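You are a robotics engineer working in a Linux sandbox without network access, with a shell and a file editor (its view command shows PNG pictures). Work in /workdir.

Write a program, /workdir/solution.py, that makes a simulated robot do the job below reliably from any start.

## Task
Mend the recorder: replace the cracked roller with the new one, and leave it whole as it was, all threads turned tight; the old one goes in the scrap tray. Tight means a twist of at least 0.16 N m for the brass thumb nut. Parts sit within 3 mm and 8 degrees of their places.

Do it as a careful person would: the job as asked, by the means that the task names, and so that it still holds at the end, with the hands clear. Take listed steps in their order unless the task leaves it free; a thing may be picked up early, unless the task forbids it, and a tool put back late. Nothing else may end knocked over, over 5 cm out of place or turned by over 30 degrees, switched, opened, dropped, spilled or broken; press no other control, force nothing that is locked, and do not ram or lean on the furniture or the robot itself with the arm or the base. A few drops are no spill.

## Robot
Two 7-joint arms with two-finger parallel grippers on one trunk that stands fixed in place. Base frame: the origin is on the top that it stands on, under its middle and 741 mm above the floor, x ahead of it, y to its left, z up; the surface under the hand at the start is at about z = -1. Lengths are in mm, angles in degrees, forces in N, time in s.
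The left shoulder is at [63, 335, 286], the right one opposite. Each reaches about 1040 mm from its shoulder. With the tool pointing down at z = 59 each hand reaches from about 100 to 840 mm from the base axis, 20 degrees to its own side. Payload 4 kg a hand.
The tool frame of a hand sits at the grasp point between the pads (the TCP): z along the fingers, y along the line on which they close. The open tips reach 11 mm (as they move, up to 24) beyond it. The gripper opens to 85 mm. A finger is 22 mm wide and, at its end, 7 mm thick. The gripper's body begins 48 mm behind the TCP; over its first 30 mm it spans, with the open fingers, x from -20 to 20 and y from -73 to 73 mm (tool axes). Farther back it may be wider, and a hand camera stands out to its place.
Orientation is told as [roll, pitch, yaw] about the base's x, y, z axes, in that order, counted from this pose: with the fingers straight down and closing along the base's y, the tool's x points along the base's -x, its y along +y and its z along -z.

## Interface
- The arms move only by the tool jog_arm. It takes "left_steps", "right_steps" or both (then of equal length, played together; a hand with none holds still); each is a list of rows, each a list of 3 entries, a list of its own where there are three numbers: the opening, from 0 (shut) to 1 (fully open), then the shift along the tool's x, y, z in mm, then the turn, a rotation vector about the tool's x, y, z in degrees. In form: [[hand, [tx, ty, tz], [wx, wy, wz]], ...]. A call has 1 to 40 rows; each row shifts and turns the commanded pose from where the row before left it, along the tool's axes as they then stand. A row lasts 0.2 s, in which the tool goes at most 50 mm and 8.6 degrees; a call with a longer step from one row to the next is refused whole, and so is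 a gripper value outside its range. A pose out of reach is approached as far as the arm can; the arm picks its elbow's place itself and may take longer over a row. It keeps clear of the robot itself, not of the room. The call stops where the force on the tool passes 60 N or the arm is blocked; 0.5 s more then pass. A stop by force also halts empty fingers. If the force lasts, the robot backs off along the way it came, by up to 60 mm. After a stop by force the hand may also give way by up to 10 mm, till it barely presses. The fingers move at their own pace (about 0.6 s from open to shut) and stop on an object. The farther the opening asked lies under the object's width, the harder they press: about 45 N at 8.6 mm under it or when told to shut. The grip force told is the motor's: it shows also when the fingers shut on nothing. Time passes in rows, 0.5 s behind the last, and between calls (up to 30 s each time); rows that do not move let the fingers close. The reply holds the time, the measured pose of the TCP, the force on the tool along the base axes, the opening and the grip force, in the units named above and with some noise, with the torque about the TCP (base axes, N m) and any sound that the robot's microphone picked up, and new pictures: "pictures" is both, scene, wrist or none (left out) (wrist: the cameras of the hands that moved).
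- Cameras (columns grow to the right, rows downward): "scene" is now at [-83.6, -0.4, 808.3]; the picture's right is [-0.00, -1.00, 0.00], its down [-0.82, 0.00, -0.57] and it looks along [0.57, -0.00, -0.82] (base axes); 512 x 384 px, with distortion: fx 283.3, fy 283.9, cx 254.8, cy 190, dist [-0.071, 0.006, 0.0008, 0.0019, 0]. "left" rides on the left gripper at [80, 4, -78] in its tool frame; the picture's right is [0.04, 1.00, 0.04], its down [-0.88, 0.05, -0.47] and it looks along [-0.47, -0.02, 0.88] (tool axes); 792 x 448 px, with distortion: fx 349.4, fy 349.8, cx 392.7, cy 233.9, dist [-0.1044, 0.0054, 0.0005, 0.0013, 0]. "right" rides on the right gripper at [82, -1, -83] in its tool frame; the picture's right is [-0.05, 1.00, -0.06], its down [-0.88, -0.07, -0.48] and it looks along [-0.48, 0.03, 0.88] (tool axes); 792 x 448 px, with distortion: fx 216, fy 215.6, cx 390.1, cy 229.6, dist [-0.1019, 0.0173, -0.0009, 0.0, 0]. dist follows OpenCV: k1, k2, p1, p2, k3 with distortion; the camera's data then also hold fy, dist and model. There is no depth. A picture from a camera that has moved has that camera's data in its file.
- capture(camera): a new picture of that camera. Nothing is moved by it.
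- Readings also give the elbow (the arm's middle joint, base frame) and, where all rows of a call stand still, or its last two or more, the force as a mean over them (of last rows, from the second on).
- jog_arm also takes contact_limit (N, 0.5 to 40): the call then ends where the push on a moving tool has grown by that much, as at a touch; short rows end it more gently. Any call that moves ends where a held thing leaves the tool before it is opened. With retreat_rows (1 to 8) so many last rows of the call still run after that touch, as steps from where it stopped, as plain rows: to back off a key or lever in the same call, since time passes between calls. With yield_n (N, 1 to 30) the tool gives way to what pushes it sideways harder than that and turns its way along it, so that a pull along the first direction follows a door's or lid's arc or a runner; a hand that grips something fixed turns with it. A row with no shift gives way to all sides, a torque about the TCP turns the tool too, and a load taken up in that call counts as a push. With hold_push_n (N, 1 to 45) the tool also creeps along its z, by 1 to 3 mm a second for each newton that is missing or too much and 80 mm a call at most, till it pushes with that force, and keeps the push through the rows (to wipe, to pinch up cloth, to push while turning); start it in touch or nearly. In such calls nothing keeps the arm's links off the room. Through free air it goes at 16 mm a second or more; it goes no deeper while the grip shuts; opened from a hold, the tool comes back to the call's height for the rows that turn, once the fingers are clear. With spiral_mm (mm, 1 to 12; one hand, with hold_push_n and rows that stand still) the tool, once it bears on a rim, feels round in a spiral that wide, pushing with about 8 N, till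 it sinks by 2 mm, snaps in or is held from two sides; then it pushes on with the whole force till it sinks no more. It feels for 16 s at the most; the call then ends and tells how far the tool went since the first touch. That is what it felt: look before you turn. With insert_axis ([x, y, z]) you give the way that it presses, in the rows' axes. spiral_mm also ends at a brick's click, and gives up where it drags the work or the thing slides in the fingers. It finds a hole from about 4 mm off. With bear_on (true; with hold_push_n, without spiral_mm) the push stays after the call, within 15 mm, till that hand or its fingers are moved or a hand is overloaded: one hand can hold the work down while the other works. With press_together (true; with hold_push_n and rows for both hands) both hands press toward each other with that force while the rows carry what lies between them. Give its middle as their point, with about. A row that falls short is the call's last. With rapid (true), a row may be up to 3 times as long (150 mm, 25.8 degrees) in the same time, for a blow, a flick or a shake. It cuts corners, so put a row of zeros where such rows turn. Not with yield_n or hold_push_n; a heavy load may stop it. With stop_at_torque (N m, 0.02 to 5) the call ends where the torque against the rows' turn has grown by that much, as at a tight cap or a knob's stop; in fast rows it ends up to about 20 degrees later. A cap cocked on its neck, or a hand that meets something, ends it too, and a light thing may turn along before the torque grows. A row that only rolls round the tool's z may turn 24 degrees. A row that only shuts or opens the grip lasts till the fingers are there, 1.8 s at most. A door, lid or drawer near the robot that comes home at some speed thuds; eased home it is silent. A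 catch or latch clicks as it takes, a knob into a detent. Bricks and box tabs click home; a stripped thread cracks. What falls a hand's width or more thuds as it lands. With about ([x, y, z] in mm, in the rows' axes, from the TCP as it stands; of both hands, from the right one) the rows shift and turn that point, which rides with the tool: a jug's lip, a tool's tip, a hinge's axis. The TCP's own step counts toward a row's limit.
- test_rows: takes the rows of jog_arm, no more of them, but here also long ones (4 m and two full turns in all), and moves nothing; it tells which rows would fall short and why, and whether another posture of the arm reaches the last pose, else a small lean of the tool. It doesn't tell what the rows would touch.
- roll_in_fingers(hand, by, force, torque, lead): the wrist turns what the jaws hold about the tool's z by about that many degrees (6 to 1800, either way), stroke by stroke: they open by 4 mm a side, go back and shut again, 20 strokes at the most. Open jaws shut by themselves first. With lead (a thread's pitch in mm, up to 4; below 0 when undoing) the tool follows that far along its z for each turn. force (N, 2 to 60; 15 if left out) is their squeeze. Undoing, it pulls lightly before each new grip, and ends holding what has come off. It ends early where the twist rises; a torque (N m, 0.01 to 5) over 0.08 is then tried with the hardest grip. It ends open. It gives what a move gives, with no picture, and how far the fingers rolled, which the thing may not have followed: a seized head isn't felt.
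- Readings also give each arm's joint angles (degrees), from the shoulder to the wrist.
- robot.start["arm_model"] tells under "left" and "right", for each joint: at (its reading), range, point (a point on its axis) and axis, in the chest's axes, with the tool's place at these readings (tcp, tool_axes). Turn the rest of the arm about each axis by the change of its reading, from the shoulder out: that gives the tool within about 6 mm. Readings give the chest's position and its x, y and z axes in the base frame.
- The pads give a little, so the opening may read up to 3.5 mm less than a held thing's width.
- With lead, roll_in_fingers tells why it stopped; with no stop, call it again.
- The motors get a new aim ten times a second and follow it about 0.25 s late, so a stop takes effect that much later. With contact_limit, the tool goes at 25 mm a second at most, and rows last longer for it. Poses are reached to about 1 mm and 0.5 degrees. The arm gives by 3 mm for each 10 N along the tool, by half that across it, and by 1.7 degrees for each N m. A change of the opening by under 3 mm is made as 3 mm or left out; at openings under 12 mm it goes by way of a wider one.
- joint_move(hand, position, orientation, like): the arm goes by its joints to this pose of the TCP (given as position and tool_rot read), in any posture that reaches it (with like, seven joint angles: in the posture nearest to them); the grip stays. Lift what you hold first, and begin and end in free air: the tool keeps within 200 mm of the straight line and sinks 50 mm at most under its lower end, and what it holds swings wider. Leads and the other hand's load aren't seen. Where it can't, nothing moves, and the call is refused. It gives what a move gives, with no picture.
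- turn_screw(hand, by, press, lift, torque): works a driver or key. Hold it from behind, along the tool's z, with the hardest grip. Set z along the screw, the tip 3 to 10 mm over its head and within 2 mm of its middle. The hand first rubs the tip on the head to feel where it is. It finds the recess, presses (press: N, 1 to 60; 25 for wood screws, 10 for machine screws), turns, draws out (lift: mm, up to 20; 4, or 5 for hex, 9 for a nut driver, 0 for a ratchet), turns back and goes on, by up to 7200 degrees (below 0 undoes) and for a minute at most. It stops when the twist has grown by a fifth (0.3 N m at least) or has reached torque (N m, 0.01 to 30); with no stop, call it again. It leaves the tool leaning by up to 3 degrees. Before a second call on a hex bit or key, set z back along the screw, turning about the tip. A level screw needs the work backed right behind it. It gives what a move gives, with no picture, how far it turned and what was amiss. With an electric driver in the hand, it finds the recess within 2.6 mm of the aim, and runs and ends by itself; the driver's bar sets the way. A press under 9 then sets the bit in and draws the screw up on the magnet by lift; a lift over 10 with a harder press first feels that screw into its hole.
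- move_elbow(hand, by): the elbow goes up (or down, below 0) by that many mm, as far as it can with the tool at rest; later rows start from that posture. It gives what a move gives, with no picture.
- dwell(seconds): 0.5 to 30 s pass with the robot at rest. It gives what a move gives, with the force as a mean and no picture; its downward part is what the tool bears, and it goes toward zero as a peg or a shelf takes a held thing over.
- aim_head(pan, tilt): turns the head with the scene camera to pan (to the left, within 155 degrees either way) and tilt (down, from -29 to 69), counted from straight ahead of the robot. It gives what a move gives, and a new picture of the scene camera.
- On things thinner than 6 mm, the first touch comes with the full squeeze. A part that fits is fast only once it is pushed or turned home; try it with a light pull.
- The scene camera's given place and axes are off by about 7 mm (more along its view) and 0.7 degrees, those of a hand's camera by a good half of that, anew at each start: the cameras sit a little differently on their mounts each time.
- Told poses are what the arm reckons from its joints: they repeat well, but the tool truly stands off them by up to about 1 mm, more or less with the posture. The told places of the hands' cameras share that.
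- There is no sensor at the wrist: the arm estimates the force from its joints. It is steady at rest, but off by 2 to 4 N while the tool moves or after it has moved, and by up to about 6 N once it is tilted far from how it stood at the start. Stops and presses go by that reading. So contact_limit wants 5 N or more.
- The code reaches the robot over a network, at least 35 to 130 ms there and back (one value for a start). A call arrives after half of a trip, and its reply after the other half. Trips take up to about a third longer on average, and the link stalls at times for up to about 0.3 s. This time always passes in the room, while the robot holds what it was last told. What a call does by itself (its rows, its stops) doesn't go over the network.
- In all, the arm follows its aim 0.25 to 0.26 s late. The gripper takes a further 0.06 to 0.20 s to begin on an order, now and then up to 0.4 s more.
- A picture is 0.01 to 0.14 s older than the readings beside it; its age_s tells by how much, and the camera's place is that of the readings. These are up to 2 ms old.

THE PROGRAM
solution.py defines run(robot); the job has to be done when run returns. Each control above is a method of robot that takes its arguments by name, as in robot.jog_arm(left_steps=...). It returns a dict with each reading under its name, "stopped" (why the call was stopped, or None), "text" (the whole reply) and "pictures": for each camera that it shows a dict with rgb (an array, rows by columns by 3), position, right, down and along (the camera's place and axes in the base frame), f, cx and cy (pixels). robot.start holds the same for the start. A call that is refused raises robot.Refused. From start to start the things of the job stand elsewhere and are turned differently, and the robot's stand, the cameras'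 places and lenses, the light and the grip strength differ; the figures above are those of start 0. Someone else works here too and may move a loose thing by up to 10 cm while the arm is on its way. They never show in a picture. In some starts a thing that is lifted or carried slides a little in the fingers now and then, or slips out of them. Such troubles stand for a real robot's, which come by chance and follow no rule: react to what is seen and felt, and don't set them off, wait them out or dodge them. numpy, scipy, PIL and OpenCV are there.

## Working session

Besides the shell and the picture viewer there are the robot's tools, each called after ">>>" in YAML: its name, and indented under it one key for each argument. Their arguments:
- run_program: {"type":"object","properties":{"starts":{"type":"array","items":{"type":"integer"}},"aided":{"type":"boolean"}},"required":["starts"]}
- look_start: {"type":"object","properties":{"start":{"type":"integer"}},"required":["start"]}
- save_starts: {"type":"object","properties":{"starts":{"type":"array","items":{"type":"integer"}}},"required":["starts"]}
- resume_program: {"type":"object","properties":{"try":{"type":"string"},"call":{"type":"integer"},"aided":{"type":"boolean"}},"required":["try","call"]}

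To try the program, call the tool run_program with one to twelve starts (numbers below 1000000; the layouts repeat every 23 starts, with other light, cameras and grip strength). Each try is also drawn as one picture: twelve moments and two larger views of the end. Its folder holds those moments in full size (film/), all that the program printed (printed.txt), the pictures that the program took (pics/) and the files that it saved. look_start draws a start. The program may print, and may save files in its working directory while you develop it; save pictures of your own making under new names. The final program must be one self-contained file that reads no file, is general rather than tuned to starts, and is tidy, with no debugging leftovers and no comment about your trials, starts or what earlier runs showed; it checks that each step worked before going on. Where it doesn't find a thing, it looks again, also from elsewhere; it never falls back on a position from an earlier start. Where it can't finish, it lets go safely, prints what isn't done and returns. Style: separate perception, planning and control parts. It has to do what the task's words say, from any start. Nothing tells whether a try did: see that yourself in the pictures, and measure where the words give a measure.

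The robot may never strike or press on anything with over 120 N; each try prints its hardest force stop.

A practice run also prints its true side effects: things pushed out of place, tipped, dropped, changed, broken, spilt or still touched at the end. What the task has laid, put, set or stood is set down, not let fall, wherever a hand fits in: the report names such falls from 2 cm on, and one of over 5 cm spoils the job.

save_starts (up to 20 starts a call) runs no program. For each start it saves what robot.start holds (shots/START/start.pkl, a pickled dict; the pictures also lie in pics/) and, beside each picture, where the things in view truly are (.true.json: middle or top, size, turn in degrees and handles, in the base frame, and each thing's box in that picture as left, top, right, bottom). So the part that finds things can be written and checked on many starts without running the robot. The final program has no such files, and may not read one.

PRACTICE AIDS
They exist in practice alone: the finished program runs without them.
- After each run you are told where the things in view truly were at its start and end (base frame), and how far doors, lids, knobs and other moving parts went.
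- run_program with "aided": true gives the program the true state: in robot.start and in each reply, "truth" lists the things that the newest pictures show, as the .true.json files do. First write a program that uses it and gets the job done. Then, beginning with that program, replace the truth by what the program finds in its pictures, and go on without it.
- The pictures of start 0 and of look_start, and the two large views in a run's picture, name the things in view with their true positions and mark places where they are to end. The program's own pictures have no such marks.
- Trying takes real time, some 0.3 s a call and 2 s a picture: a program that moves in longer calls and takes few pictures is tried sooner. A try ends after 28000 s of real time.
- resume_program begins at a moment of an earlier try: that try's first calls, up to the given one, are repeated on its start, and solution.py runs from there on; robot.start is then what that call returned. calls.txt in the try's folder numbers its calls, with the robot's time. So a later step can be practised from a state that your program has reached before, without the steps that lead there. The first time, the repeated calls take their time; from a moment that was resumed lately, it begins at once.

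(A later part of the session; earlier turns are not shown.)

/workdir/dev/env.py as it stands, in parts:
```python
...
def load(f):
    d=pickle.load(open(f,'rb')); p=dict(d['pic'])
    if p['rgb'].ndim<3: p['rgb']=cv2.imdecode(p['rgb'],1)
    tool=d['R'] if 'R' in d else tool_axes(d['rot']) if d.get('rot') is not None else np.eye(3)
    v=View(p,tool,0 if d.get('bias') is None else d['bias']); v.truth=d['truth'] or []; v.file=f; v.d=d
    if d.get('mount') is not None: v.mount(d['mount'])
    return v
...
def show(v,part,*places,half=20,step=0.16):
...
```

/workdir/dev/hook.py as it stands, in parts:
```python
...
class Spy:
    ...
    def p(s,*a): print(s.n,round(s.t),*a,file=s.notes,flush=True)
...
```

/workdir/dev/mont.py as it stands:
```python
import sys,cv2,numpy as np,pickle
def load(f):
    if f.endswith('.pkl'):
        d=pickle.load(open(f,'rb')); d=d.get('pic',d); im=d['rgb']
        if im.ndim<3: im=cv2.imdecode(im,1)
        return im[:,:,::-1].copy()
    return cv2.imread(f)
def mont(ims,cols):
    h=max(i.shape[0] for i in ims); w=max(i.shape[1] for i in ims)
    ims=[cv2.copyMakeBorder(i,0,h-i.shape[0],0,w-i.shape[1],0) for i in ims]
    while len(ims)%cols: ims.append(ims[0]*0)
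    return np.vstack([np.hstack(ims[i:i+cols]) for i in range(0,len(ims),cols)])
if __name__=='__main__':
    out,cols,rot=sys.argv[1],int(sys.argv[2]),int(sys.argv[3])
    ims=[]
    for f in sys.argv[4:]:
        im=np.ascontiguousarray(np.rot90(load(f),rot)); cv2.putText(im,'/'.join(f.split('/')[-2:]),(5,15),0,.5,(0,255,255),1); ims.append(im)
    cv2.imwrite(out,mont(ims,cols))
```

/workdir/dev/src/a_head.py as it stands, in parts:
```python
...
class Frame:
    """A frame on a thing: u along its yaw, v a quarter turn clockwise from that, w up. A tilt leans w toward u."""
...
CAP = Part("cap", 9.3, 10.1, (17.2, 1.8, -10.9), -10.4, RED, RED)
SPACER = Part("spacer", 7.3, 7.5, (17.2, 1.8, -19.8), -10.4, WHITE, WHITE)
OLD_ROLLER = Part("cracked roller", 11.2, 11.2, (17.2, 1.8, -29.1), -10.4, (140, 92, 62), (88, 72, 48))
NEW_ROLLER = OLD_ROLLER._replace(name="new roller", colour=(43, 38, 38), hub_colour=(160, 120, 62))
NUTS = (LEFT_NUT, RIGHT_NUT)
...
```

```bash
cd /workdir && sed -n 1,300p dev/src/e_job.py
```

```text
class Worker:
    """Both hands at the bench: finds things, and takes and sets down parts."""

    # Yaw from the recorder's, height, and slopes ahead and aside of the views that set up a hand's camera.
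    COVER_VIEWS = [(70, 150, 0.25, -0.3), (20, 150, 0.25, 0.4), (20, 145, 0.25, -0.4), (65, 145, 0.7, 0.0),
                   (110, 145, 0.6, 0.0), (160, 145, 0.25, 0.4), (160, 150, 0.25, -0.4), (110, 145, 0.25, 0.3)]
    # The points around the recorder, as u and v, over which a thing is looked for.
    ROUND = [(-230, -30), (-130, 100), (60, 100), (0, -30), (230, -30), (-370, 0), (370, 0), (-190, -130), (190, -130)]

    def __init__(self, robot):
        self.robot = robot
        readings = dict(robot.start)
        self.hands = self.left, self.right = [Hand(robot, side, readings) for side in ("left", "right")]
        self.bench = self.first_deck = None

    # Getting about

    def other(self, hand):
        return self.right if hand is self.left else self.left

    def hand_for(self, point, goal=None):
        """The hand for work at a point: one that also reaches the goal, if there is one, else the nearer."""
        def merit(hand):
            able = [self.bench.can_work(hand.arm, each) for each in (point, goal) if each is not None]
            return all(able), hand.arm.spare_reach(point)
        return max(self.hands, key=merit)

    def hand_at(self, point):
        """The hand for fine work at a point: the left one, by which the recorder is measured, if it reaches."""
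        return self.left if self.bench.can_work(self.left.arm, point) else self.hand_for(point)

    def travel(self, hand, pose):
        """Takes the hand to a pose: straight if that way is clear, else over the top of everything."""
        self.other(hand).withdraw()
        shift, turn = pose.position - hand.position, hand.turn_to(*pose)
        way = [Pose(hand.position + k * shift, hand.attitude + k * turn) for k in np.linspace(0, 1, 25)]
        if hand.load or self.bench.rooms(way, hand.opening).min() < 10 or np.linalg.norm(shift) > 120:
            hand.rise_to(self.bench.safe_z)
            hand.move(*pose.raised(max(self.bench.safe_z - pose.position[2], 0)))
        if np.linalg.norm(pose.position - hand.position) > 2 or max(abs(hand.turn_to(*pose))) > 2:
            hand.move(*pose)

    def look_from(self, hand, pose):
        self.travel(hand, pose)
        return hand.look()

    # Finding the recorder

    def spot_recorder(self):
        area = Grid(Frame([550, 0, 90]), 550, 300, 4)
        for aim in (None, (0, 45), (25, 50), (-25, 50)):
            reply = self.robot.aim_head(pan=aim[0], tilt=aim[1]) if aim else self.robot.capture(camera="scene")
            if recorder := find_recorder(View(reply["pictures"]["scene"]), area):
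                return recorder
        raise Trouble("the recorder is not to be seen")

    def feel_cover(self):
        """Places the recorder by a look at its cover and a touch on it; gives that view."""
        bench, hand = self.bench, self.left
        for turn, height in ((105, 220), (75, 200), (120, 240)):
            view = self.look_from(hand, hand.arm.viewpoint(bench.recorder.origin, bench.recorder.yaw + turn, height))
            if (corners := find_stripes(view, bench.recorder, 55, 9)) is not None:
                break
        else:
            raise Setback("the head cover is not to be seen")
        middle, yaw = corners.mean(0), bearing(corners[2] - corners[0])
        hand.grip(0)
        self.travel(hand, Pose(middle + 50 * UP, (0, 0, yaw + 90)))
        if not hand.feel_to(middle[2], 1.0):
            raise Setback("the head cover is not to be felt")
        bench.recorder = Frame(at_height(middle, hand.z - tip_length(0)), yaw, bench.scale)
        hand.rise_to(bench.safe_z)
        return view

    def view_cover(self, hand):
        recorder = self.bench.recorder
        hand.grip(FULL_OPENING)
        poses = [hand.arm.viewpoint(recorder.origin, recorder.yaw + turn, *place) for turn, *place in self.COVER_VIEWS]
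        return [self.look_from(hand, pose) for pose in poses if hand.arm.reaches(pose)]

    def view_deck(self):
        recorder = self.bench.recorder
        return self.look_from(self.left, self.left.arm.viewpoint(recorder.at(0, 15, DECK_W), recorder.yaw + 100, 185))

    def get_bearings(self):
        """Finds the recorder, sets up both hand cameras on its cover and maps the mat on either side of it."""
        left, right = self.hands
        self.free_hands()
        self.bench = Bench(self.spot_recorder())
        views = [self.feel_cover(), *self.view_cover(left)]
        mount, recorder, agreeing = calibrate(views, self.bench.recorder, [20, 20, 0.05, 5, 0.1])
        DEV.frame('recorder', recorder, mount, agreeing)  #DEV
        if agreeing < 5:
            raise Setback("the views of the head cover do not agree")
        left.mount, self.bench = mount, Bench(recorder)
        self.first_deck = self.view_deck(), recorder
        self.map_mat(left)
        right.mount, seen, _ = calibrate(self.view_cover(right), recorder, [0.7, 0.7, 0.05, 0.3, 0.002])
        right.bias = right.bias + seen.origin - recorder.origin
        DEV.frame('right', seen, right.mount, _)  #DEV
        self.map_mat(right)

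    def check_recorder(self):
        """Measures anew where the recorder stands."""
        for _ in range(5):
            guess = self.bench.recorder
            found = follow_recorder(self.view_deck(), guess, *self.first_deck)
            rough = found or self.spot_recorder()
            self.bench.recorder = Frame(at_height(rough.origin, guess.origin[2]), rough.yaw, guess.scale)
            DEV.follow(found, guess)  #DEV
            if found and level_distance(found.origin, guess.origin) < 2:
                return
        raise Trouble("the recorder cannot be placed again")

    # Finding loose things

    def survey(self, hand, *points):
        """Views of the table around each of these points, as far as the hand can get them."""
        poses = [hand.arm.overview(at_height(point, self.bench.mat_z), 290) for point in points]
        hand.rise_to(self.bench.safe_z)
        hand.grip(FULL_OPENING)
        return [self.look_from(hand, pose) for pose in poses if pose]

    def map_mat(self, hand):
        """Notes the bare places of the mat on this hand's side of the recorder."""
        bench, side = self.bench, hand.arm.sign
        beside_case = (abs(bench.mat.u - 190 * side) < 40) & (abs(bench.mat.v) < 60)
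        for view in self.survey(hand, bench.recorder.at(240 * side, -30)):
            bench.bare |= find_mat(view, bench.mat, beside_case) & (side * bench.mat.u > 130)

    def view_twice(self, point):
        """Two views of the table around a point, from places side by side, or None. Notes the wooden block in them."""
        bench, hand = self.bench, self.hand_for(point)
        around = Frame(at_height(point, bench.mat_z + BLOCK_HEIGHT), hand.arm.easy_yaw(point), bench.scale)
        views = self.survey(hand, around.at(20, -40), around.at(20, 40))
        if len(views) < 2:
            return None
        bench.block = find_oblong(views, around, 130, BLOCK_HALF, WOOD_COLOUR) or bench.block
        DEV.slabs(bench)  #DEV
        return views

    def round_of_table(self):
        return [self.bench.recorder.at(u, v) for u, v in self.ROUND]

    def find_tray(self):
        """Looks where the tray is now, till it is seen from straight above; gives those views."""
        bench = self.bench
        for point in ([bench.tray.origin] if bench.tray else []) + self.round_of_table():
            for _ in range(3):
                views, rim = self.view_twice(point), Frame(at_height(point, bench.mat_z + TRAY_HEIGHT))
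                tray = views and find_oblong(views, rim, 170, TRAY_HALF, TRAY_COLOUR)
                if not tray:
                    break
                if level_distance(tray.origin, point) < 30:
                    bench.tray = tray
                    DEV.slabs(bench)  #DEV
                    return views
                point = tray.origin
        raise Trouble("the scrap tray is nowhere to be seen")

    def sightings(self, views, part, near, radius, levels):
        """The frames of what may be a loose part, with its middle within a radius of a point and at one of these levels."""
        bench = self.bench
        tops = [bench.recorder.moved_to(at_height(near, z + part.height / 2)) for z in levels]
        if part is COVER:
            found = filter(None, (find_cover(views, top, radius, 87) for top in tops[1::3]))
            return (top.moved_to(top.at(0, 0, -part.height / 2)) for top in found)
        grids = [Grid(top, radius, radius, 1.5) for top in tops]
        return find_parts(views, part, grids, partial(bench.may_lie_at, part))

    def inspect(self, hand, part, guess):
        """Measures a loose part from close by and notes its place; tells whether it is there."""
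        bench = self.bench
        for poses in plan_close_views(bench, hand.arm, part, guess):
            hand.grip(bench.opening(part))
            views = [self.look_from(hand, pose) for pose in poses]
            place = next(self.sightings(views, part, guess.origin, 30, guess.origin[2] + np.array([-6, 0, 6])), None)
            DEV.found('close', part, place, guess.origin)  #DEV
            if place:
                break
        else:
            return False
        bench.note_loose(part, place)
        if bench.stands_on_mat(part):  # the mat's height is better known than the depth that the views give
            top, eye = place.at(0, 0, part.height / 2), views[0].position
            top = eye + (top - eye) * (bench.mat_z + bench.scale * part.height - eye[2]) / (top[2] - eye[2])
            bench.note_loose(part, Frame(at_height(top, bench.standing_z(part)), place.yaw, bench.scale))
        return True

    def search(self, part, points):
        """Looks for a loose part around each point in turn and notes its place; tells whether it was found."""
        levels = np.arange(self.bench.level(TABLE_W), self.bench.level(15), 6) + part.height / 2
        for point in points:
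            if views := self.view_twice(point):
                DEV.found('search', part, None, point)  #DEV
                for guess in self.sightings(views, part, point, 160, levels):
                    DEV.found(' lead', part, guess, point)  #DEV
                    if self.inspect(self.hand_for(guess.origin), part, guess):
                        return True
        return False

    def feel_rise(self, part):
        """How far above its seat a part stands on its post, by a touch on its top; None if it is not there."""
        bench = self.bench
        top = bench.seat(part).at(0, 0, part.height / 2)
        hand, pose = self.hand_at(top), Pose(top + tip_length(10) * UP, (0, 0, bench.recorder.yaw + 90))
        self.travel(hand, pose.raised(part.lift + 4))
        hand.grip(10)
        hand.settle(*pose.raised(part.lift))
        touched = hand.feel_to(pose.position[2] + 7, 4) or hand.feel_to(pose.position[2] - 9)
        rise = hand.z - pose.position[2]
        hand.shift(part.lift * UP, 8)
        DEV.felt(part, touched, rise, bench)  #DEV
        return rise if touched and rise > -2.5 else None

    def locate(self, part):
        """Finds out where a part has got to: near its last place, on its post, or anywhere on the table."""
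        bench = self.bench
        near = bench.place(part).origin
        seen = self.search(part, [near])
        if not seen or level_distance(bench.place(part).origin, bench.seat(part).origin) < 3:
            if (rise := self.feel_rise(part)) is not None:
                bench.note_fitted(part, max(rise, 0.0))
            elif not (seen or self.search(part, sorted(self.round_of_table(), key=partial(level_distance, near)))):
                raise Trouble(f"the {part.name} is nowhere to be seen")

    # Handling parts

    def take_hold(self, hand, part):
        """Comes down over a part and shuts on it."""
        bench = self.bench
        grasp = seat_grasp(bench, part) if part in bench.fitted else plan_grasp(bench, hand.arm, part, bench.loose[part])
        if grasp is None:
            raise Setback("the fingers cannot get at it")
        hand.grip(bench.opening(part))
        above = grasp.raised(part.half_height(bench.place(part).tilt) + 10)
        self.travel(hand, above.raised(12))
        hand.settle(*above)
        blocked = hand.feel_to(grasp.position[2], 3) and hand.z > grasp.position[2] + 2.5
        if not blocked:
            hand.settle(*grasp)
        if blocked or not hand.seize(part, bench.place(part)):
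            DEV.p('pick failed', blocked, hand.width, hand.position - grasp.position)  #DEV
            self.let_go(hand, part)
            raise Setback("the fingers did not get hold of it")
        DEV.held('picked', hand)  #DEV

    def lift(self, hand):
        """Lifts the load gently; tells whether it came."""
        if hand.feel_to(hand.z + hand.load.part.lift, 1.5 if hand.load.part in (*NUTS, CAP) else 4):
            return False
        self.bench.forget(hand.load.part)
        return True

    def let_go(self, hand, part):
        hand.load = None
        hand.grip(self.bench.opening(part))
        hand.shift((part.height / 2 + 18) * UP, 8)

    def pick_up(self, hand, part):
        """Takes a part from where it is; tells whether it sits squarely in the fingers."""
        if part in self.bench.loose and not self.inspect(hand, part, self.bench.loose[part]):
            raise Setback("it is not where it was")
        stood = part in self.bench.fitted or self.bench.stands_on_mat(part)
        self.take_hold(hand, part)
        if not self.lift(hand):
            raise Setback("it sticks")
        return stood and abs(hand.load.lean) < 2 and np.linalg.norm(hand.load.offset - grasp_offset(part)) < 2.5

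    def set_down(self, hand, ground, pose):
        """Stands the load on a point of the ground, by touch."""
        bench, part, z = self.bench, hand.load.part, pose.position[2]
        self.travel(hand, pose.raised(32))
        touched = hand.feel_to(z + 6, 5) or hand.feel_to(z - 15)
        DEV.p('set down', part.name, bench.recorder.to_local(ground)[:2], np.round(pose.attitude), touched, hand.position - pose.position)  #DEV
        if not touched or hand.z > z + 4 + part.height / 5:
            bench.bare[bench.mat_around(ground, 20)] = False
            raise Setback("the ground is not where it should be")
        bench.note_loose(part, bench.recorder.moved_to(ground + bench.scale * part.height / 2 * UP))
        self.let_go(hand, part)

    def park(self, hand, goal=None):
        """Sets the load down on the mat, where a hand can take it that reaches its goal, or else its seat."""
        goal = self.bench.seat(hand.load.part).origin if goal is None else goal
        next_hand = hand if self.bench.can_work(hand.arm, goal) else self.other(hand)
        plan = plan_parking(self.bench, hand.arm, hand.load, next_hand.arm)
        if plan is None:
            raise Trouble(f"there is no free place for the {hand.load.part.name}")
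        self.set_down(hand, *plan)

    def fetch(self, part, goal):
        """Gets a part squarely into a hand that reaches the goal, and gives that hand."""
        for _ in range(5):
            spot = self.bench.place(part).origin
            hand = self.hand_for(spot, goal)
            if self.pick_up(hand, part) and self.bench.can_work(hand.arm, goal):
                return hand
            self.park(hand, goal)
        raise Setback("it cannot be set upright")
```

```bash
cd /workdir && sed -n 300,600p dev/src/e_job.py
```

```text
    def free_hands(self):
        """Sets down what the hands hold and takes them out of the way."""
        for hand in self.hands:
            if hand.load and self.lift(hand):
                self.park(hand)
            elif hand.load:
                self.let_go(hand, hand.load.part)
        for hand in self.hands:
            hand.withdraw()


# ======================================================================================================================
# The job
# ======================================================================================================================

class Repair(Worker):
    """The steps of the repair. Each checks its result, and can begin again from wherever its part has got to."""

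    def find_supplies(self):
        self.find_tray()
        if not self.search(NEW_ROLLER, self.round_of_table()):
            raise Trouble("the new roller is nowhere to be seen")

    def take_off(self, part):
        """Gets a part that nothing holds off the recorder."""
        spot = self.bench.place(part).origin
        if spot[2] > self.bench.level(DECK_W) - 25:
            self.pick_up(hand := self.hand_at(spot), part)
            self.park(hand)

    def turn_nut(self, hand, nut, angle, squeeze, **options):
        """Takes a new hold on a nut, with the wrist wound up for a full stroke, and turns it."""
        bench = self.bench
        position = seat_grasp(bench, nut).position
        hand.grip(bench.opening(nut))
        hand.roll(-hand.turn_to(position, (0, 0, hand.arm.easy_yaw(position) + np.sign(angle) * STROKE / 2))[2])
        hand.settle(position, (0, 0, hand.attitude[2]))
        if not hand.seize(nut, bench.place(nut), squeeze):
            self.let_go(hand, nut)
            raise Setback("it is not on its stud")
        hand.roll(angle, **options)
        bench.note_fitted(nut, float(np.clip(bench.fitted[nut] - THREAD_PITCH * angle / 360, 0, THREAD_LENGTH)))

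    def unscrew(self, nut):
        if nut not in self.bench.fitted:
            return self.take_off(nut)
        hand = self.hand_at(self.bench.seat(nut).origin)
        self.take_hold(hand, nut)
        for count in range(20):
            self.turn_nut(hand, nut, -STROKE, FIRM if 0 < count < 10 else HARD)
            if self.bench.fitted[nut] == THREAD_LENGTH and self.lift(hand):
                DEV.p('off after', count + 1)  #DEV
                self.park(hand)
                return hand.withdraw()
        raise Setback("it does not come off")

    @contextmanager
    def holding_down(self, hand):
        """Keeps the recorder down with this hand's fingertips on the deck, beside the spindle."""
        recorder, side = self.bench.recorder, hand.arm.sign
        outward = side * heading(recorder.yaw)
        hold = Pose.bringing(tip_length(0) * UP, recorder.at(CAP.seat[0] + 32 * side, 29, DECK_W),
                             (25 * side, 0, recorder.yaw + 90))
        hand.grip(0)
        hand.repose(hold.position + 130 * UP + 100 * outward, hold.attitude)
        relief = np.zeros(3)
        try:
            hand.move(*hold.raised(65))
            hand.move(*hold.raised(20), step=10)
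            hand.zero_force()
            if not hand.feel_to(hold.position[2] - 8):
                raise Setback("the deck is not to be felt")
            relief = hand.bear(33)
            yield
        finally:
            hand.shift(relief, 8)
            hand.rise_to(self.bench.safe_z)
            hand.shift(60 * UP + 100 * outward)
            hand.withdraw()

    def pull_off(self, cap):
        """Pulls the cap off with the arm slanted, for strength, while the other hand holds the recorder down."""
        bench = self.bench
        if cap not in bench.fitted:
            return self.take_off(cap)
        hand = max(self.hands, key=lambda each: each.arm.spare_reach(bench.seat(cap).at(8, 0)))
        attitude = (0, 42, bench.recorder.yaw + 90 - 90 * hand.arm.sign)
        grasp = Pose.bringing([-4.3, 0, 19.8], bench.place(cap).origin, attitude)
        self.other(hand).withdraw()
        hand.grip(bench.opening(cap))
        hand.rise_to(bench.safe_z + 60)
        hand.repose(*grasp.raised(130), elbow_out=True)
        hand.move(*grasp.raised(45))
        hand.set_elbow(500)
        hand.settle(*grasp.raised(35))
        if hand.feel_to(grasp.position[2], 4):
            raise Setback("something is in the way")
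        hand.settle(*grasp)
        with self.holding_down(self.other(hand)):
            hand.zero_force()
            if hand.seize(cap, bench.place(cap), HARD):
                relief = hand.bear(-52)
                DEV.p('pull', hand.side, relief, hand.z - grasp.position[2])  #DEV
                if "pop" not in hand.sounds and hand.z < grasp.position[2] + 5:
                    hand.shift(relief, 8)
                    hand.load = None
        if not hand.load:
            self.let_go(hand, cap)
            raise Setback("it does not come off")
        bench.forget(cap)
        DEV.held('pulled', hand)  #DEV
        hand.rise_to(bench.safe_z + 20)
        hand.set_elbow(700)
        self.park(hand)
        hand.withdraw()

    def scrap(self, roller):
        bench = self.bench
        self.find_tray()
        floor = at_height(bench.tray.origin, bench.mat_z + TRAY_FLOOR)
        hand = self.fetch(roller, floor)
        pose = plan_release(bench, hand.arm, hand.load, floor)
        if pose is None:
            raise Setback("there is no room for the hand at the tray")
        self.set_down(hand, floor, pose)
        place = next(self.sightings(self.find_tray(), roller, floor, 60, floor[2] + np.array([0, 6, 12])), None)
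        DEV.found('in tray', roller, place, floor)  #DEV
        if np.any(abs(bench.tray.to_local((place or bench.place(roller)).origin)[:2]) > TRAY_HALF):
            raise Setback("it is not in the tray")

    def put_on(self, part, rise=0.0):
        """Slides a part down its post till it rests so far above its seat; gives the hand, which still holds it."""
        bench = self.bench
        hand = self.fetch(part, bench.seat(part).origin)
        home = Pose.bringing(hand.load.offset, bench.seat(part, rise).origin, seat_attitude(bench, part))
        z = home.position[2]
        self.travel(hand, home.raised(part.lift - rise + 6))
        hand.settle(*home.raised(part.lift - rise))
        DEV.held('over the post', hand)  #DEV
        bench.note_fitted(part, rise)
        touched = hand.feel_to(z - 12)
        DEV.p('put on', part.name, touched, hand.position - home.position)  #DEV
        if hand.z > z + max(2.2, part.height / 5):
            hand.jog([hand.row()] * 5, hold_push_n=6, spiral_mm=3)
            touched = hand.feel_to(z - 12)
            DEV.p('spiral', part.name, touched, hand.position - home.position)  #DEV
        if not touched or hand.z > z + 1 + part.height / 4:
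            raise Setback("it does not go on")
        return hand

    def leave(self, hand, part):
        self.let_go(hand, part)
        hand.withdraw()

    def check_seated(self, part):
        self.check_recorder()
        rise = self.feel_rise(part)
        if rise is None or rise > 2:
            raise Setback("it is not down in its seat")
        self.bench.note_fitted(part, 0.0)

    def fit(self, part):
        self.leave(self.put_on(part), part)
        if part is COVER:  # the small parts sit too snugly in the fingers for their touch-down to mislead
            self.check_seated(part)

    def press_home(self, cap):
        """Presses on the cap with the shut fingers; tells whether it clicked."""
        top = self.bench.place(cap).at(0, 0, cap.height / 2)
        hand, press = self.hand_for(top), Pose(top + tip_length(0) * UP, (0, 0, self.bench.recorder.yaw + 90))
        self.travel(hand, press.raised(15))
        hand.grip(0)
        hand.settle(*press.raised(10))
        hand.zero_force()
        hand.sounds = ""
        if hand.feel_to(press.position[2] - 9) and "snap" not in hand.sounds:
            hand.shift(hand.bear(52), 8)
        hand.shift(15 * UP, 8)
        return "snap" in hand.sounds

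    def press_on(self, cap):
        clicked = False
        if self.bench.fitted.get(cap, np.inf) > 3:
            self.let_go(hand := self.put_on(cap, 1.0), cap)
            clicked = "snap" in hand.sounds
        if not (clicked or self.press_home(cap)):
            self.take_hold(hand := self.hand_at(self.bench.seat(cap).origin), cap)
            if self.lift(hand):
                raise Setback("it does not click on")
        self.free_hands()
        self.check_seated(cap)

    def start_thread(self, nut):
        hand = self.put_on(nut, THREAD_LENGTH)
        for _ in range(2):
            self.turn_nut(hand, nut, STROKE, FIRM, step=12, hold_push_n=5)
        if self.lift(hand):
            raise Setback("its thread does not catch")
        self.leave(hand, nut)

    def screw_on(self, nut):
        """Runs a nut down till the pads slip round it, and grips harder till they do so at a high enough torque."""
        bench, hand = self.bench, self.hand_at(self.bench.seat(nut).origin)
        if bench.fitted.get(nut, THREAD_LENGTH) > THREAD_LENGTH - 1:
            self.start_thread(nut)
            self.check_recorder()
        self.take_hold(hand, nut)
        while bench.fitted[nut] > 0.5:
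            self.turn_nut(hand, nut, STROKE, LIGHT)
        squeeze = LIGHT
        for count in range(10):
            self.turn_nut(hand, nut, STROKE - 80, squeeze)
            torque = np.convolve(hand.torques(28), np.ones(8) / 8, "valid").max()
            hand.grip(bench.opening(nut))
            torque -= hand.torques(12).mean()  # what the open hand reads is the arm's own error
            DEV.p('twist', count, squeeze, round(torque, 3))  #DEV
            if torque > (1.3 if squeeze == HARD else 2) * TIGHT:
                self.leave(hand, nut)
                return self.check_seated(nut)
            if torque > 0.7 * TIGHT or count > 2:
                squeeze = min(1.4 * squeeze, HARD)
        raise Setback("it does not get tight")

    def persist(self, step, *parts):
        """Does a step; after a setback it finds out how things stand and begins that step again."""
        for attempt in range(8):
            try:
                if attempt:
                    self.free_hands()
                for part in parts:
                    self.check_recorder()
                    if attempt:
                        self.locate(part)
                return step(*parts)
            except Slip as slip:
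                setback = slip
                self.bench.note_loose(*parts, self.bench.recorder.moved_to(at_height(slip.position, self.bench.mat_z)))
            except (Setback, self.robot.Refused) as error:
                setback = error
            DEV.setback(setback)  #DEV
        raise Trouble(setback)

    def give_up(self):
        """Leaves the hands empty and clear, whatever has happened."""
        with suppress(Trouble, self.robot.Refused):
            self.free_hands()
        for hand in self.hands:
            with suppress(Trouble, self.robot.Refused):
                if hand.load:
                    hand.feel_to(self.bench.level(TABLE_W), 4)
                    self.let_go(hand, hand.load.part)
                hand.withdraw()

    def mend(self):
        steps = [(self.get_bearings,), (self.find_supplies,), *((self.unscrew, nut) for nut in NUTS),
                 (self.take_off, COVER), (self.pull_off, CAP), (self.take_off, SPACER), (self.scrap, OLD_ROLLER),
                 (self.fit, NEW_ROLLER), (self.fit, SPACER), (self.press_on, CAP), (self.fit, COVER),
                 *((self.screw_on, nut) for nut in NUTS), (self.free_hands,)]
        steps = DEV.resume(self, steps)  #DEV
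        try:
            while steps:
                DEV.mark(self, steps)  #DEV
                self.persist(*steps[0])
                steps.pop(0)
        except Trouble as trouble:
            names = [" the ".join([step.__name__.replace("_", " "), *(part.name for part in parts)])
                     for step, *parts in steps]
            print(f"Could not {names[0]}: {trouble}. Not done: {', '.join(names)}.")
            DEV.post_mortem()  #DEV
            self.give_up()
        else:
            print("The new roller is in, the recorder is whole again and the cracked roller is in the scrap tray.")


def run(robot):
    robot = DEV.attach(robot)  #DEV
    Repair(robot).mend()
```

```bash
cd /workdir && cat dev/env.py && cat tmp/y1.py tmp/y2.py tmp/y3.py && ls tmp/*.pkl && cat dev/exp_drop2.py && ls dev && df -h . | tail -1
```

```text
import os,glob,pickle,sys,time
os.chdir('/workdir'); sys.path.insert(0,'/workdir/dev')
DEBUG={}
for _f in sorted(glob.glob('/workdir/dev/src/*.py')): exec(compile(open(_f).read(),_f,'exec'))
from mont import mont
exec(open('/workdir/dev/hook.py').read())
np.set_printoptions(precision=2,suppress=True,linewidth=200)
def load(f):
    d=pickle.load(open(f,'rb')); p=dict(d['pic'])
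    if p['rgb'].ndim<3: p['rgb']=cv2.imdecode(p['rgb'],1)
    tool=d['R'] if 'R' in d else tool_axes(d['rot']) if d.get('rot') is not None else np.eye(3)
    v=View(p,tool,0 if d.get('bias') is None else d['bias']); v.truth=d['truth'] or []; v.file=f; v.d=d
    if d.get('mount') is not None: v.mount(d['mount'])
    return v
def true(v,name): return [t for t in v.truth if t['name']==name]
def crop(v,c,half=24,step=0.25,yaw=90):
    return np.ascontiguousarray(v.sample(Grid(Frame(c,yaw),half,half,step).points())[:,:,::-1].clip(0,255).astype(np.uint8))
TN={LEFT_NUT:'brass thumb nut',CAP:'roller cap',SPACER:'roller spacer',OLD_ROLLER:'cracked roller',NEW_ROLLER:'new roller'}
def show(v,part,*places,half=20,step=0.16):
    g=Grid(Frame.along(places[0].origin,v.position-places[0].origin,places[0].scale),half,half,step)
    im=np.ascontiguousarray(v.sample(g.points())[:,:,::-1].clip(0,255).astype(np.uint8)); rng=np.linalg.norm(v.position-places[0].origin)/places[0].scale
    for pl,col in zip(places,((0,255,0),(255,0,255),(255,255,0))):
        fr=np.copysign(part.height/2,pl.axes[2]@g.frame.axes[2])
        for r,l in ((part.radius,fr),(part.radius,-fr),(BORE_RADIUS,fr)):
            q=g.frame.to_local(pl.to_base(r*CIRCLE+l*UP)); q=q[:,:2]/(1-q[:,2:]/rng)/step+g.half
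            for p in q[::1 if l==fr and r>4 else 2]: cv2.circle(im,tuple(int(x) for x in p.round()),1 if step<.2 else 0,col,-1)
    return im
# features of all candidates in search pairs -> tmp/feat_TAG.pkl
exec(open('/workdir/dev/env.py').read())
from multiprocessing import Pool
PARTS=[LEFT_NUT,CAP,SPACER,OLD_ROLLER,NEW_ROLLER]
def pairs(pat,key):
    out=[]
    for d in sorted(glob.glob(pat)):
        ns=[int(l.split()[0]) for l in open(d+'/trace.txt') if key in l and ' capture ' in l]; i=0
        while i+1<len(ns):
            if ns[i+1]-ns[i]<=3: out.append([glob.glob(f'{d}/v{k:04d}_*')[0] for k in ns[i:i+2]]); i+=2
            else: i+=1
    return out
def work(j):
    fs,part=j; vs=[load(f) for f in fs]; w=Worker.__new__(Worker); w.bench=b=thaw(vs[0].d['state'])
    c=np.mean([v.position+v.axes[2]*(b.mat_z-v.position[2])/v.axes[2,2] for v in vs],0); DEV.truth=vs[1].truth+vs[0].truth
    list(w.sightings(vs,part,c,160,np.arange(b.level(TABLE_W),b.level(15),6)+part.height/2)); out=[]
    for i,x in enumerate(DEBUG['tried']):
        t=DEV.true(part,x[2].origin); ok=bool(t and np.linalg.norm(t['centre']-x[2].origin)<9)
        out.append(dict(fs=fs,part=part.name,i=i,score=x[0],place=DEV.fr(x[2]),f=x[3],ok=ok,acc=x[4],poss=bool(b.may_lie_at(part,x[2].origin)),local=b.recorder.to_local(x[2].origin)))
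    return out
if __name__=='__main__':
    P=[p for pat in sys.argv[2:] for p in pairs(pat,'view_twice>survey')[-10:]]; print(len(P),flush=True)
    with Pool(2) as p: R=sum(p.map(work,[(a,b) for a in P for b in PARTS],1),[])
    pickle.dump(R,open(f'tmp/feat_{sys.argv[1]}.pkl','wb')); print(len(R))
exec(open('/workdir/dev/env.py').read())
from collections import Counter
R=sum([pickle.load(open(f,'rb')) for f in glob.glob('tmp/feat_*.pkl')],[])
P={p.name:p for p in (*NUTS,CAP,SPACER,OLD_ROLLER,NEW_ROLLER)}
def ev(part,f):
    db,dt,hb,hd,mis,out,bore,fac=f; fac=abs(fac); usual=tones(part.hub_colour)-tones(part.colour)
    hub=hb>0.6*usual[0]-.4 and hd<.9+np.linalg.norm(usual)
    if not(abs(db)<1 and dt<.7 and (hub or fac<.5) and mis<.3 and out>.65): return 0
    if fac<.6: return 1+(mis<.18 and out>.9)
    return 1+(part is CAP or abs(bore)>.25)
for r in R:
    e=[ev(P[r['part']],f) for f in r['f']]; r['new']=min(e)>0 and max(e)>1 and r['poss']
for k in ('acc','new'): print(k,sorted(Counter((r['part'][:5],r['ok']) for r in R if r[k] and r['poss']).items()))
print('all',sorted(Counter((r['part'][:5],r['ok']) for r in R if r['ok'] and r['poss']).items()))
for r in R:
    if r['new']!=(r['ok'] and r['poss']): print(r['fs'][0][14:23],r['part'][:5],r['ok'],r['i'],round(r['score'],2),r['local'].round(),round(r['place'][3]),*r['f'])
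# positives: every true loose part near the middle of a pair, fitted from near the truth; negatives from close pairs
exec(open('/workdir/tmp/y1.py').read().split("def work")[0])
def work(j):
    fs,kind=j; vs=[load(f) for f in fs]; w=Worker.__new__(Worker); w.bench=b=thaw(vs[0].d['state']); out=[]
    c=np.mean([v.position+v.axes[2]*(b.mat_z-v.position[2])/v.axes[2,2] for v in vs],0) if kind=='search' else vs[0].position
    rng=np.random.default_rng(0); any_=False
    for part in PARTS:
        for t in true(vs[1],TN[part]):
            T=np.array(t['centre']); L=b.recorder.to_local(T)
            if level_distance(T,c)>(150 if kind=='search' else 45) or min(level_distance(L,p.seat) for p in (*NUTS,CAP))<4: continue
            if not all(v.sees(T+20*CIRCLE).all() for v in vs): continue
            any_=True
            if t['tilt']<10 and abs(L[2]+104)<4 and rng.random()<0 : continue
            pl=measure_part(vs,part,Frame(T+rng.uniform(-2,2,3),scale=b.scale))
            out.append(dict(fs=fs,part=part.name,kind=kind,place=DEV.fr(DEBUG['place']),f=DEBUG['parts'],ok=True,acc=bool(pl),poss=True,local=L,tilt=t['tilt'],T=T))
    if kind=='close' and not any_:
        for part in PARTS:
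            g=vs[1].position+145*(vs[1].tool[:,2]-.57*vs[1].tool[:,0])-6*UP
            list(w.sightings(vs,part,g,30,g[2]+np.array([-6,0,6])))
            out+=[dict(fs=fs,part=part.name,kind=kind,i=i,score=x[0],place=DEV.fr(x[2]),f=x[3],ok=False,acc=x[4],poss=bool(b.may_lie_at(part,x[2].origin)),local=b.recorder.to_local(x[2].origin)) for i,x in enumerate(DEBUG['tried'])]
    return out
if __name__=='__main__':
    J=[(p,k) for pat in sys.argv[2:] for k,key in (('search','view_twice>survey'),('close','inspect>')) for p in pairs(pat,key)]; print(len(J),flush=True)
    with Pool(2) as p: R=sum(p.map(work,J,1),[])
    pickle.dump(R,open(f'tmp/feat_{sys.argv[1]}.pkl','wb')); print(len(R))
tmp/M.pkl
tmp/feat_a.pkl
tmp/feat_b.pkl
def EDIT(rep,steps):
    rng=np.random.default_rng(int(abs(rep.left.position).sum()*10)+SEED); lost=set(); out=open('drops.txt','w')
    def say(*a): print(*a,end=' ',file=out,flush=True)
    inspect0=rep.inspect; where={}
    def inspect(hand,part,guess):
        old=rep.bench.loose.get(part); ok=inspect0(hand,part,guess)
        if ok:
            pl=rep.bench.loose[part]; t=DEV.true(part,pl.origin)
            if not t or np.linalg.norm(t['centre']-pl.origin)>12:
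                say('FALSEPOS',DEV.n); old and rep.bench.note_loose(part,old); return False
            say(f't{pl.tilt:.0f}/{t["tilt"]}')
        return ok
    def cycle(part):
        b=rep.bench
        if part in lost: return
        say('\n',DEV.n,part.name); state={'drop':True}
        def step(part):
            start=b.place(part).origin; seat=b.seat(part).origin
            h=rep.fetch(part,seat)
            if state['drop']:
                state['drop']=False; h.rise_to(b.safe_z); k=rng.uniform(0.1,0.95); goal=at_height(seat,b.safe_z); p0=h.position
                if rng.random()<.5: h.move(goal,seat_attitude(b,part)); goal,p0,k=p0,goal,1-k
                d=(goal-p0)*k; n=int(np.linalg.norm(d)/30)+1; rows=[h.row(h.axes.T@d/n) for _ in range(n)]
                h.load=None; h.opening=h.width+5
                for r in rows[-2:]: r[0]=h.opening/85
                h.jog(rows); pos=h.position; h.grip(85); h.shift(60*UP); h.look(); t=DEV.true(part,at_height(pos,b.mat_z))
                say('@',t and b.recorder.to_local(t['centre']).round().astype(int),t and t['tilt'],'d',t and round(level_distance(t['centre'],pos))); where[part]=t
                raise Slip(pos)
            h.look(); t=DEV.true(part,h.position); say('HELD',(h.axes.T@(np.array(t['centre'])-h.position)-h.load.offset).round(1),t['tilt']); rep.park(h)
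        try: rep.persist(step,part)
        except Trouble as e:
            say('LOST',DEV.n,str(e)[-24:]); lost.add(part); rep.free_hands()
            if where.get(part): b.note_loose(part,b.recorder.moved_to(where[part]['centre']))
    def on():
        rep.inspect=inspect; sb=DEV.setback
        def setback(e):
            sb(e)
            if not isinstance(e,Slip): say(f'SB{DEV.n}:',str(e)[-22:])
        DEV.setback=setback; s0=rep.search
        rep.search=lambda part,points: s0(part,points[:3])
    def rounds(*parts):
        def drops():
            for p in parts: cycle(p)
        return (drops,)
    def need(*parts):
        def check():
            if any(p in lost and rep.bench.place(p).origin[2]>rep.bench.level(-15) for p in parts): raise Trouble('experiment over')
        return (check,)
    return [*steps[:4],(on,),rounds(*NUTS),need(*NUTS),*steps[4:7],(rep.take_off,OLD_ROLLER),rounds(*(SPACER,CAP,OLD_ROLLER,NEW_ROLLER)*3,*NUTS,COVER,COVER),steps[-1]]
SEED=1
_sp=Patch.shows_part
def _oracle(self,place):
    _sp(self,place); t=DEV.true(self.part,place.origin)
    return bool(t and np.linalg.norm(t['centre']-place.origin)<9)
Patch.shows_part=_oracle
build.py
cam.py
cap2.py
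drops.sh
ed.py
env.py
exp_drop.py
exp_drop2.py
exp_pull.py
hook.py
hook_v1.py
lib0.py
mont.py
notes.sh
ov.py
ov2.py
src
src_v1
statics.py
/dev/vda        252G  9.6G   72G  12% /
```

```bash
cd /workdir && ls -d runs/038* | wc -l && (time timeout 560 python tmp/y3.py c 'runs/038_start*') 2>&1 | tail -5
```

```text
8
801

real	9m20.017s
user	0m1.254s
sys	0m0.383s
```

```bash
cd /workdir && cat dev/hook.py
```

```text
import pickle, time, traceback
DEBUG={'tried':[]}; RESUME=None
def EDIT(rep,steps): return steps
def thaw(d):
    P={p.name:p for p in (*NUTS,COVER,CAP,SPACER,OLD_ROLLER,NEW_ROLLER)}; fr=lambda x:x and Frame(*x)
    b=Bench(fr(d['recorder'])); b.fitted={P[n]:(d['fitted'][n] if isinstance(d['fitted'],dict) else 0.) for n in d['fitted']}; b.loose={P[n]:fr(x) for n,x in d['loose'].items() if n in P}; b.tray=fr(d['tray']); b.block=fr(d['block']); b.bare=d.get('bare',b.bare); b.mat.frame=fr(d['mat'])
    return b
class Spy:
    """development only: counts calls, keeps pictures with the truth"""
    def attach(s,robot,n0=0):
        np.set_printoptions(precision=2,suppress=True,linewidth=200)
        s._r=robot; s.start=robot.start; s.Refused=robot.Refused; s.n=n0; s.truth=[]; s.t=0; s.log=open('trace.txt','w'); s.notes=open('notes.txt','w'); s.repair=None; s.seen={}
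        if RESUME: s.start={**RESUME['readings'],**s.start}; s.n=RESUME['n']
        s.last=dict(s.start)
        return s
    def p(s,*a): print(s.n,round(s.t),*a,file=s.notes,flush=True)
    def true(s,part,near):
        name={'cover':'head cover','cap':'roller cap','spacer':'roller spacer','left nut':'brass thumb nut','right nut':'brass thumb nut'}.get(part.name,part.name)
        return min([t for t in s.truth or [] if t['name']==name],key=lambda t:np.linalg.norm(np.array(t['centre'])-near),default=None)
    def top(s,t): return np.array([*t['centre'][:2],t['foot_top_z'][1]])
    def frame(s,what,F,*a):
        t=s.true(COVER,F.origin)
        s.p(what,F.origin,round(F.yaw,2),round(F.scale,3),t and (s.top(t),t['yaw']),*a)
    def follow(s,found,guess):
        if not found or level_distance(found.origin,guess.origin)>0.5 or abs(found.yaw-guess.yaw)>.3: s.p('follow',found and (found.origin-guess.origin,round(found.yaw-guess.yaw,2)))
    def slabs(s,b):
        t=[t for t in s.truth or [] if t['name']=='scrap tray']
        now=(b.tray and b.tray.origin[:2],b.block and b.block.origin[:2]); old=s.seen.get('slabs',(None,None)); s.seen['slabs']=now
        if any((x is None)!=(y is None) or x is not None and level_distance(x,y)>4 for x,y in zip(now,old)): s.p('slabs',b.tray and (b.tray.origin[:2],b.tray.yaw),t and (t[0]['centre'],t[0]['yaw']),b.block and b.recorder.to_local(b.block.origin)[:2])
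    def found(s,what,part,place,near):
        t=s.true(part,place.origin if place else near); b=s.repair.bench
        s.p(what,part.name,place and (b.recorder.to_local(place.origin).round(),round(place.tilt)),t and ('true',place.origin-t['centre'] if place else b.recorder.to_local(t['centre']).round(),t['tilt']),
            *(() if part is COVER else (len(DEBUG['tried']),)))
        if part is not COVER and not place and what!='search':
            for x in DEBUG['tried'][:1]: s.p('   ',round(x[0],2),x[2].origin,round(x[2].tilt),*x[3])
    def snap(s,h):
        if s.truth: h.look()
    def held(s,what,h):
        s.snap(h); part=h.load.part; t=s.true(part,h.position)
        s.p(what,part.name,h.side[0],'w',h.width,h.load.offset,round(h.load.lean),t and (h.axes.T@(np.array(t['centre'])-h.position)-h.load.offset,t['tilt']))
    def felt(s,part,touched,rise,b):
        t=s.true(part,b.seat(part).origin); s.p('felt',part.name,touched,round(rise,1),t and (t['centre']-b.seat(part).origin,t['tilt']))
    def setback(s,e): s.p('SETBACK',repr(e),'>'.join(x.name for x in traceback.extract_tb(e.__traceback__)))
    def mark(s,rep,steps):
        s.p('==',15-len(steps),steps[0][0].__name__,*[p.name for p in steps[0][1:]])
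        if rep.bench: pickle.dump(dict(s.freeze(rep),left=len(steps),deck=(rep.first_deck[0].__dict__,s.fr(rep.first_deck[1])),readings={k:v for k,v in s.last.items() if k!='pictures'},arms=[h.arm.camera for h in rep.hands],openings=[h.opening for h in rep.hands]),open(f'state{s.n:04d}.pkl','wb'))
    def fr(s,F): return F and (F.origin.tolist(),F.yaw,F.scale,F.tilt)
    def freeze(s,rep):
        b=rep.bench; fr=s.fr
        return dict(recorder=fr(b.recorder),fitted={p.name:r for p,r in b.fitted.items()},loose={p.name:fr(F) for p,F in b.loose.items()},tray=fr(b.tray),block=fr(b.block),bare=b.bare,mat=fr(b.mat.frame),hands=[(h.mount,h.bias) for h in rep.hands])
    def resume(s,rep,steps):
        s.repair=rep
        if RESUME:
            d=RESUME; rep.bench=thaw(d); v=View.__new__(View); v.__dict__=d['deck'][0]; rep.first_deck=v,Frame(*d['deck'][1])
            for h,(m,b),c,o in zip(rep.hands,d['hands'],d['arms'],d['openings']): h.mount,h.bias,h.arm.camera,h.opening=m,b,c,o
            steps=steps[-d['left']:]
        return EDIT(rep,steps)
    def post_mortem(s):
        s.p('FAILED',[x.name for x in traceback.extract_tb(__import__('sys').exc_info()[2])])
        for h in s.repair.hands: h.look()
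        s.capture(camera='scene')
    def __getattr__(s,name):
        f=getattr(s._r,name)
        def call(**k):
            s.n+=1
            try: r=f(**k)
            except Exception as e:
                print(s.n,name,'REFUSED',e,file=s.log,flush=True); raise
            s.last.update(r); s.t=s.last['time_s']
            side=k.get('hand') or ('left' if 'left_steps' in k else 'right' if 'right_steps' in k else None)
            where='>'.join(x.name for x in traceback.extract_stack()[:-1] if x.name not in('run','<module>','jog','<lambda>','main','_run','mend','shift','persist','<listcomp>','_run_module_as_main','_run_code'))[-60:]
            if side:
                g=lambda n:r.get(side+'_'+n)
                extra=[l for l in r['text'].split('\n') if not l.startswith(('left_','right_','chest','head ','time')) and 'joints allow' not in l]
                extra=[e.replace('the force on the tool changed by as much as was asked','TOUCH').split('; the commanded')[0][:140] for e in extra]
                print(s.n,s.t,where,side[0],g('position'),g('tool_rot'),'F',g('wrist_force'),'T',g('torque')[2],'w',g('grip_width'),g('grasp_force'),'q',[round(x) for x in g('joint angles')],'ez',round(g('elbow')[2]),extra or '',file=s.log,flush=True)
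                for e in extra:
                    if 'TOUCH' not in e and 'stops so far' not in e: s.p('  !',where,e)
            else: print(s.n,s.t,where,name,k,file=s.log,flush=True)
            for c,p in (r.get('pictures') or {}).items():
                p=dict(p); p['rgb']=cv2.imencode('.png',np.asarray(p['rgb']))[1]
                h=s.repair and {h.side:h for h in s.repair.hands}.get(c)
                pickle.dump({'pic':p,'truth':r.get('truth'),'p':s.last.get(c+'_position'),'rot':s.last.get(c+'_tool_rot'),'w':s.last.get(c+'_grip_width'),'where':where,'mount':h and h.mount,'bias':h and h.bias,
                             'state':s.repair and s.repair.bench and {k:v for k,v in s.freeze(s.repair).items() if k!='bare'}},open(f'v{s.n:04d}_{c}.pkl','wb'))
                s.truth=r.get('truth')
            return r
        return call
DEV=Spy()
```

```bash
cd /workdir && pkill -f y3.py; export OMP_NUM_THREADS=1 OPENBLAS_NUM_THREADS=1; nohup python tmp/y3.py c 'runs/038_start*' > tmp/y3c.log 2>&1 &
cd /workdir && python - <<'E'
exec(open('/workdir/dev/env.py').read())
from collections import Counter
for t in 'ab':
    R=pickle.load(open(f'tmp/feat_{t}.pkl','rb'))
    print(t,len(R),sorted(Counter((r['part'][:5],r.get('kind'),r['ok'],r['acc'] and r['poss']) for r in R).items(),key=str))
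E
```

```text
a 1138 [(('cap', None, False, False), 141), (('cap', None, False, True), 13), (('cap', None, True, False), 24), (('crack', None, False, False), 215), (('crack', None, False, True), 13), (('crack', None, True, False), 3), (('crack', None, True, True), 9), (('left ', None, False, False), 156), (('left ', None, False, True), 29), (('left ', None, True, False), 26), (('left ', None, True, True), 29), (('new r', None, False, False), 226), (('new r', None, False, True), 7), (('new r', None, True, True), 7), (('space', None, False, False), 195), (('space', None, False, True), 37), (('space', None, True, True), 8)]
b 1058 [(('cap', 'close', True, True), 28), (('cap', 'search', True, False), 1), (('cap', 'search', True, True), 20), (('crack', 'close', False, False), 226), (('crack', 'close', False, True), 3), (('crack', 'close', True, True), 1), (('crack', 'search', True, False), 5), (('crack', 'search', True, True), 17), (('left ', 'close', False, False), 52), (('left ', 'close', False, True), 5), (('left ', 'close', True, False), 37), (('left ', 'close', True, True), 50), (('left ', 'search', True, False), 14), (('left ', 'search', True, True), 47), (('new r', 'close', False, False), 228), (('new r', 'close', True, False), 2), (('new r', 'close', True, True), 35), (('new r', 'search', True, True), 61), (('space', 'close', False, False), 199), (('space', 'close', False, True), 7), (('space', 'close', True, True), 12), (('space', 'search', True, True), 8)]
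```

```bash
cd /workdir && cat dev/mont.py && cat > tmp/z1.py <<'E'
exec(open('/workdir/dev/env.py').read())
P={p.name:p for p in (*NUTS,CAP,SPACER,OLD_ROLLER,NEW_ROLLER)}
def sheet(R,out,cols=6,step=0.33,lab=lambda r:''):
    ims=[]
    for k,r in enumerate(R):
        vs=[load(f) for f in r['fs']]; pl=Frame(*r['place'])
        im=np.hstack([show(v,P[r['part']],pl,half=20,step=step) for v in vs])
        cv2.putText(im,f"{k} {r['part'][:5]} {round(pl.tilt)} "+lab(r),(2,11),0,.38,(0,255,255),1)
        ims.append(cv2.copyMakeBorder(im,2,2,3,3,cv2.BORDER_CONSTANT))
    while len(ims)%cols: ims.append(0*ims[0])
    cv2.imwrite(out,np.vstack([np.hstack(ims[i:i+cols]) for i in range(0,len(ims),cols)]))
E
python - <<'E'
exec(open('/workdir/tmp/z1.py').read())
R=sum([pickle.load(open(f'tmp/feat_{t}.pkl','rb')) for t in 'b'],[])
sheet([r for r in R if r['ok'] and not r['acc'] and r['kind']=='close'][:39]+[r for r in R if not r['ok'] and r['acc'] and r['poss']][:15],'tmp/m.png')
E
```

```text
import sys,cv2,numpy as np,pickle
def load(f):
    if f.endswith('.pkl'):
        d=pickle.load(open(f,'rb')); d=d.get('pic',d); im=d['rgb']
        if im.ndim<3: im=cv2.imdecode(im,1)
        return im[:,:,::-1].copy()
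    return cv2.imread(f)
def mont(ims,cols):
    h=max(i.shape[0] for i in ims); w=max(i.shape[1] for i in ims)
    ims=[cv2.copyMakeBorder(i,0,h-i.shape[0],0,w-i.shape[1],0) for i in ims]
    while len(ims)%cols: ims.append(ims[0]*0)
    return np.vstack([np.hstack(ims[i:i+cols]) for i in range(0,len(ims),cols)])
if __name__=='__main__':
    out,cols,rot=sys.argv[1],int(sys.argv[2]),int(sys.argv[3])
    ims=[]
    for f in sys.argv[4:]:
        im=np.ascontiguousarray(np.rot90(load(f),rot)); cv2.putText(im,'/'.join(f.split('/')[-2:]),(5,15),0,.5,(0,255,255),1); ims.append(im)
    cv2.imwrite(out,mont(ims,cols))
```

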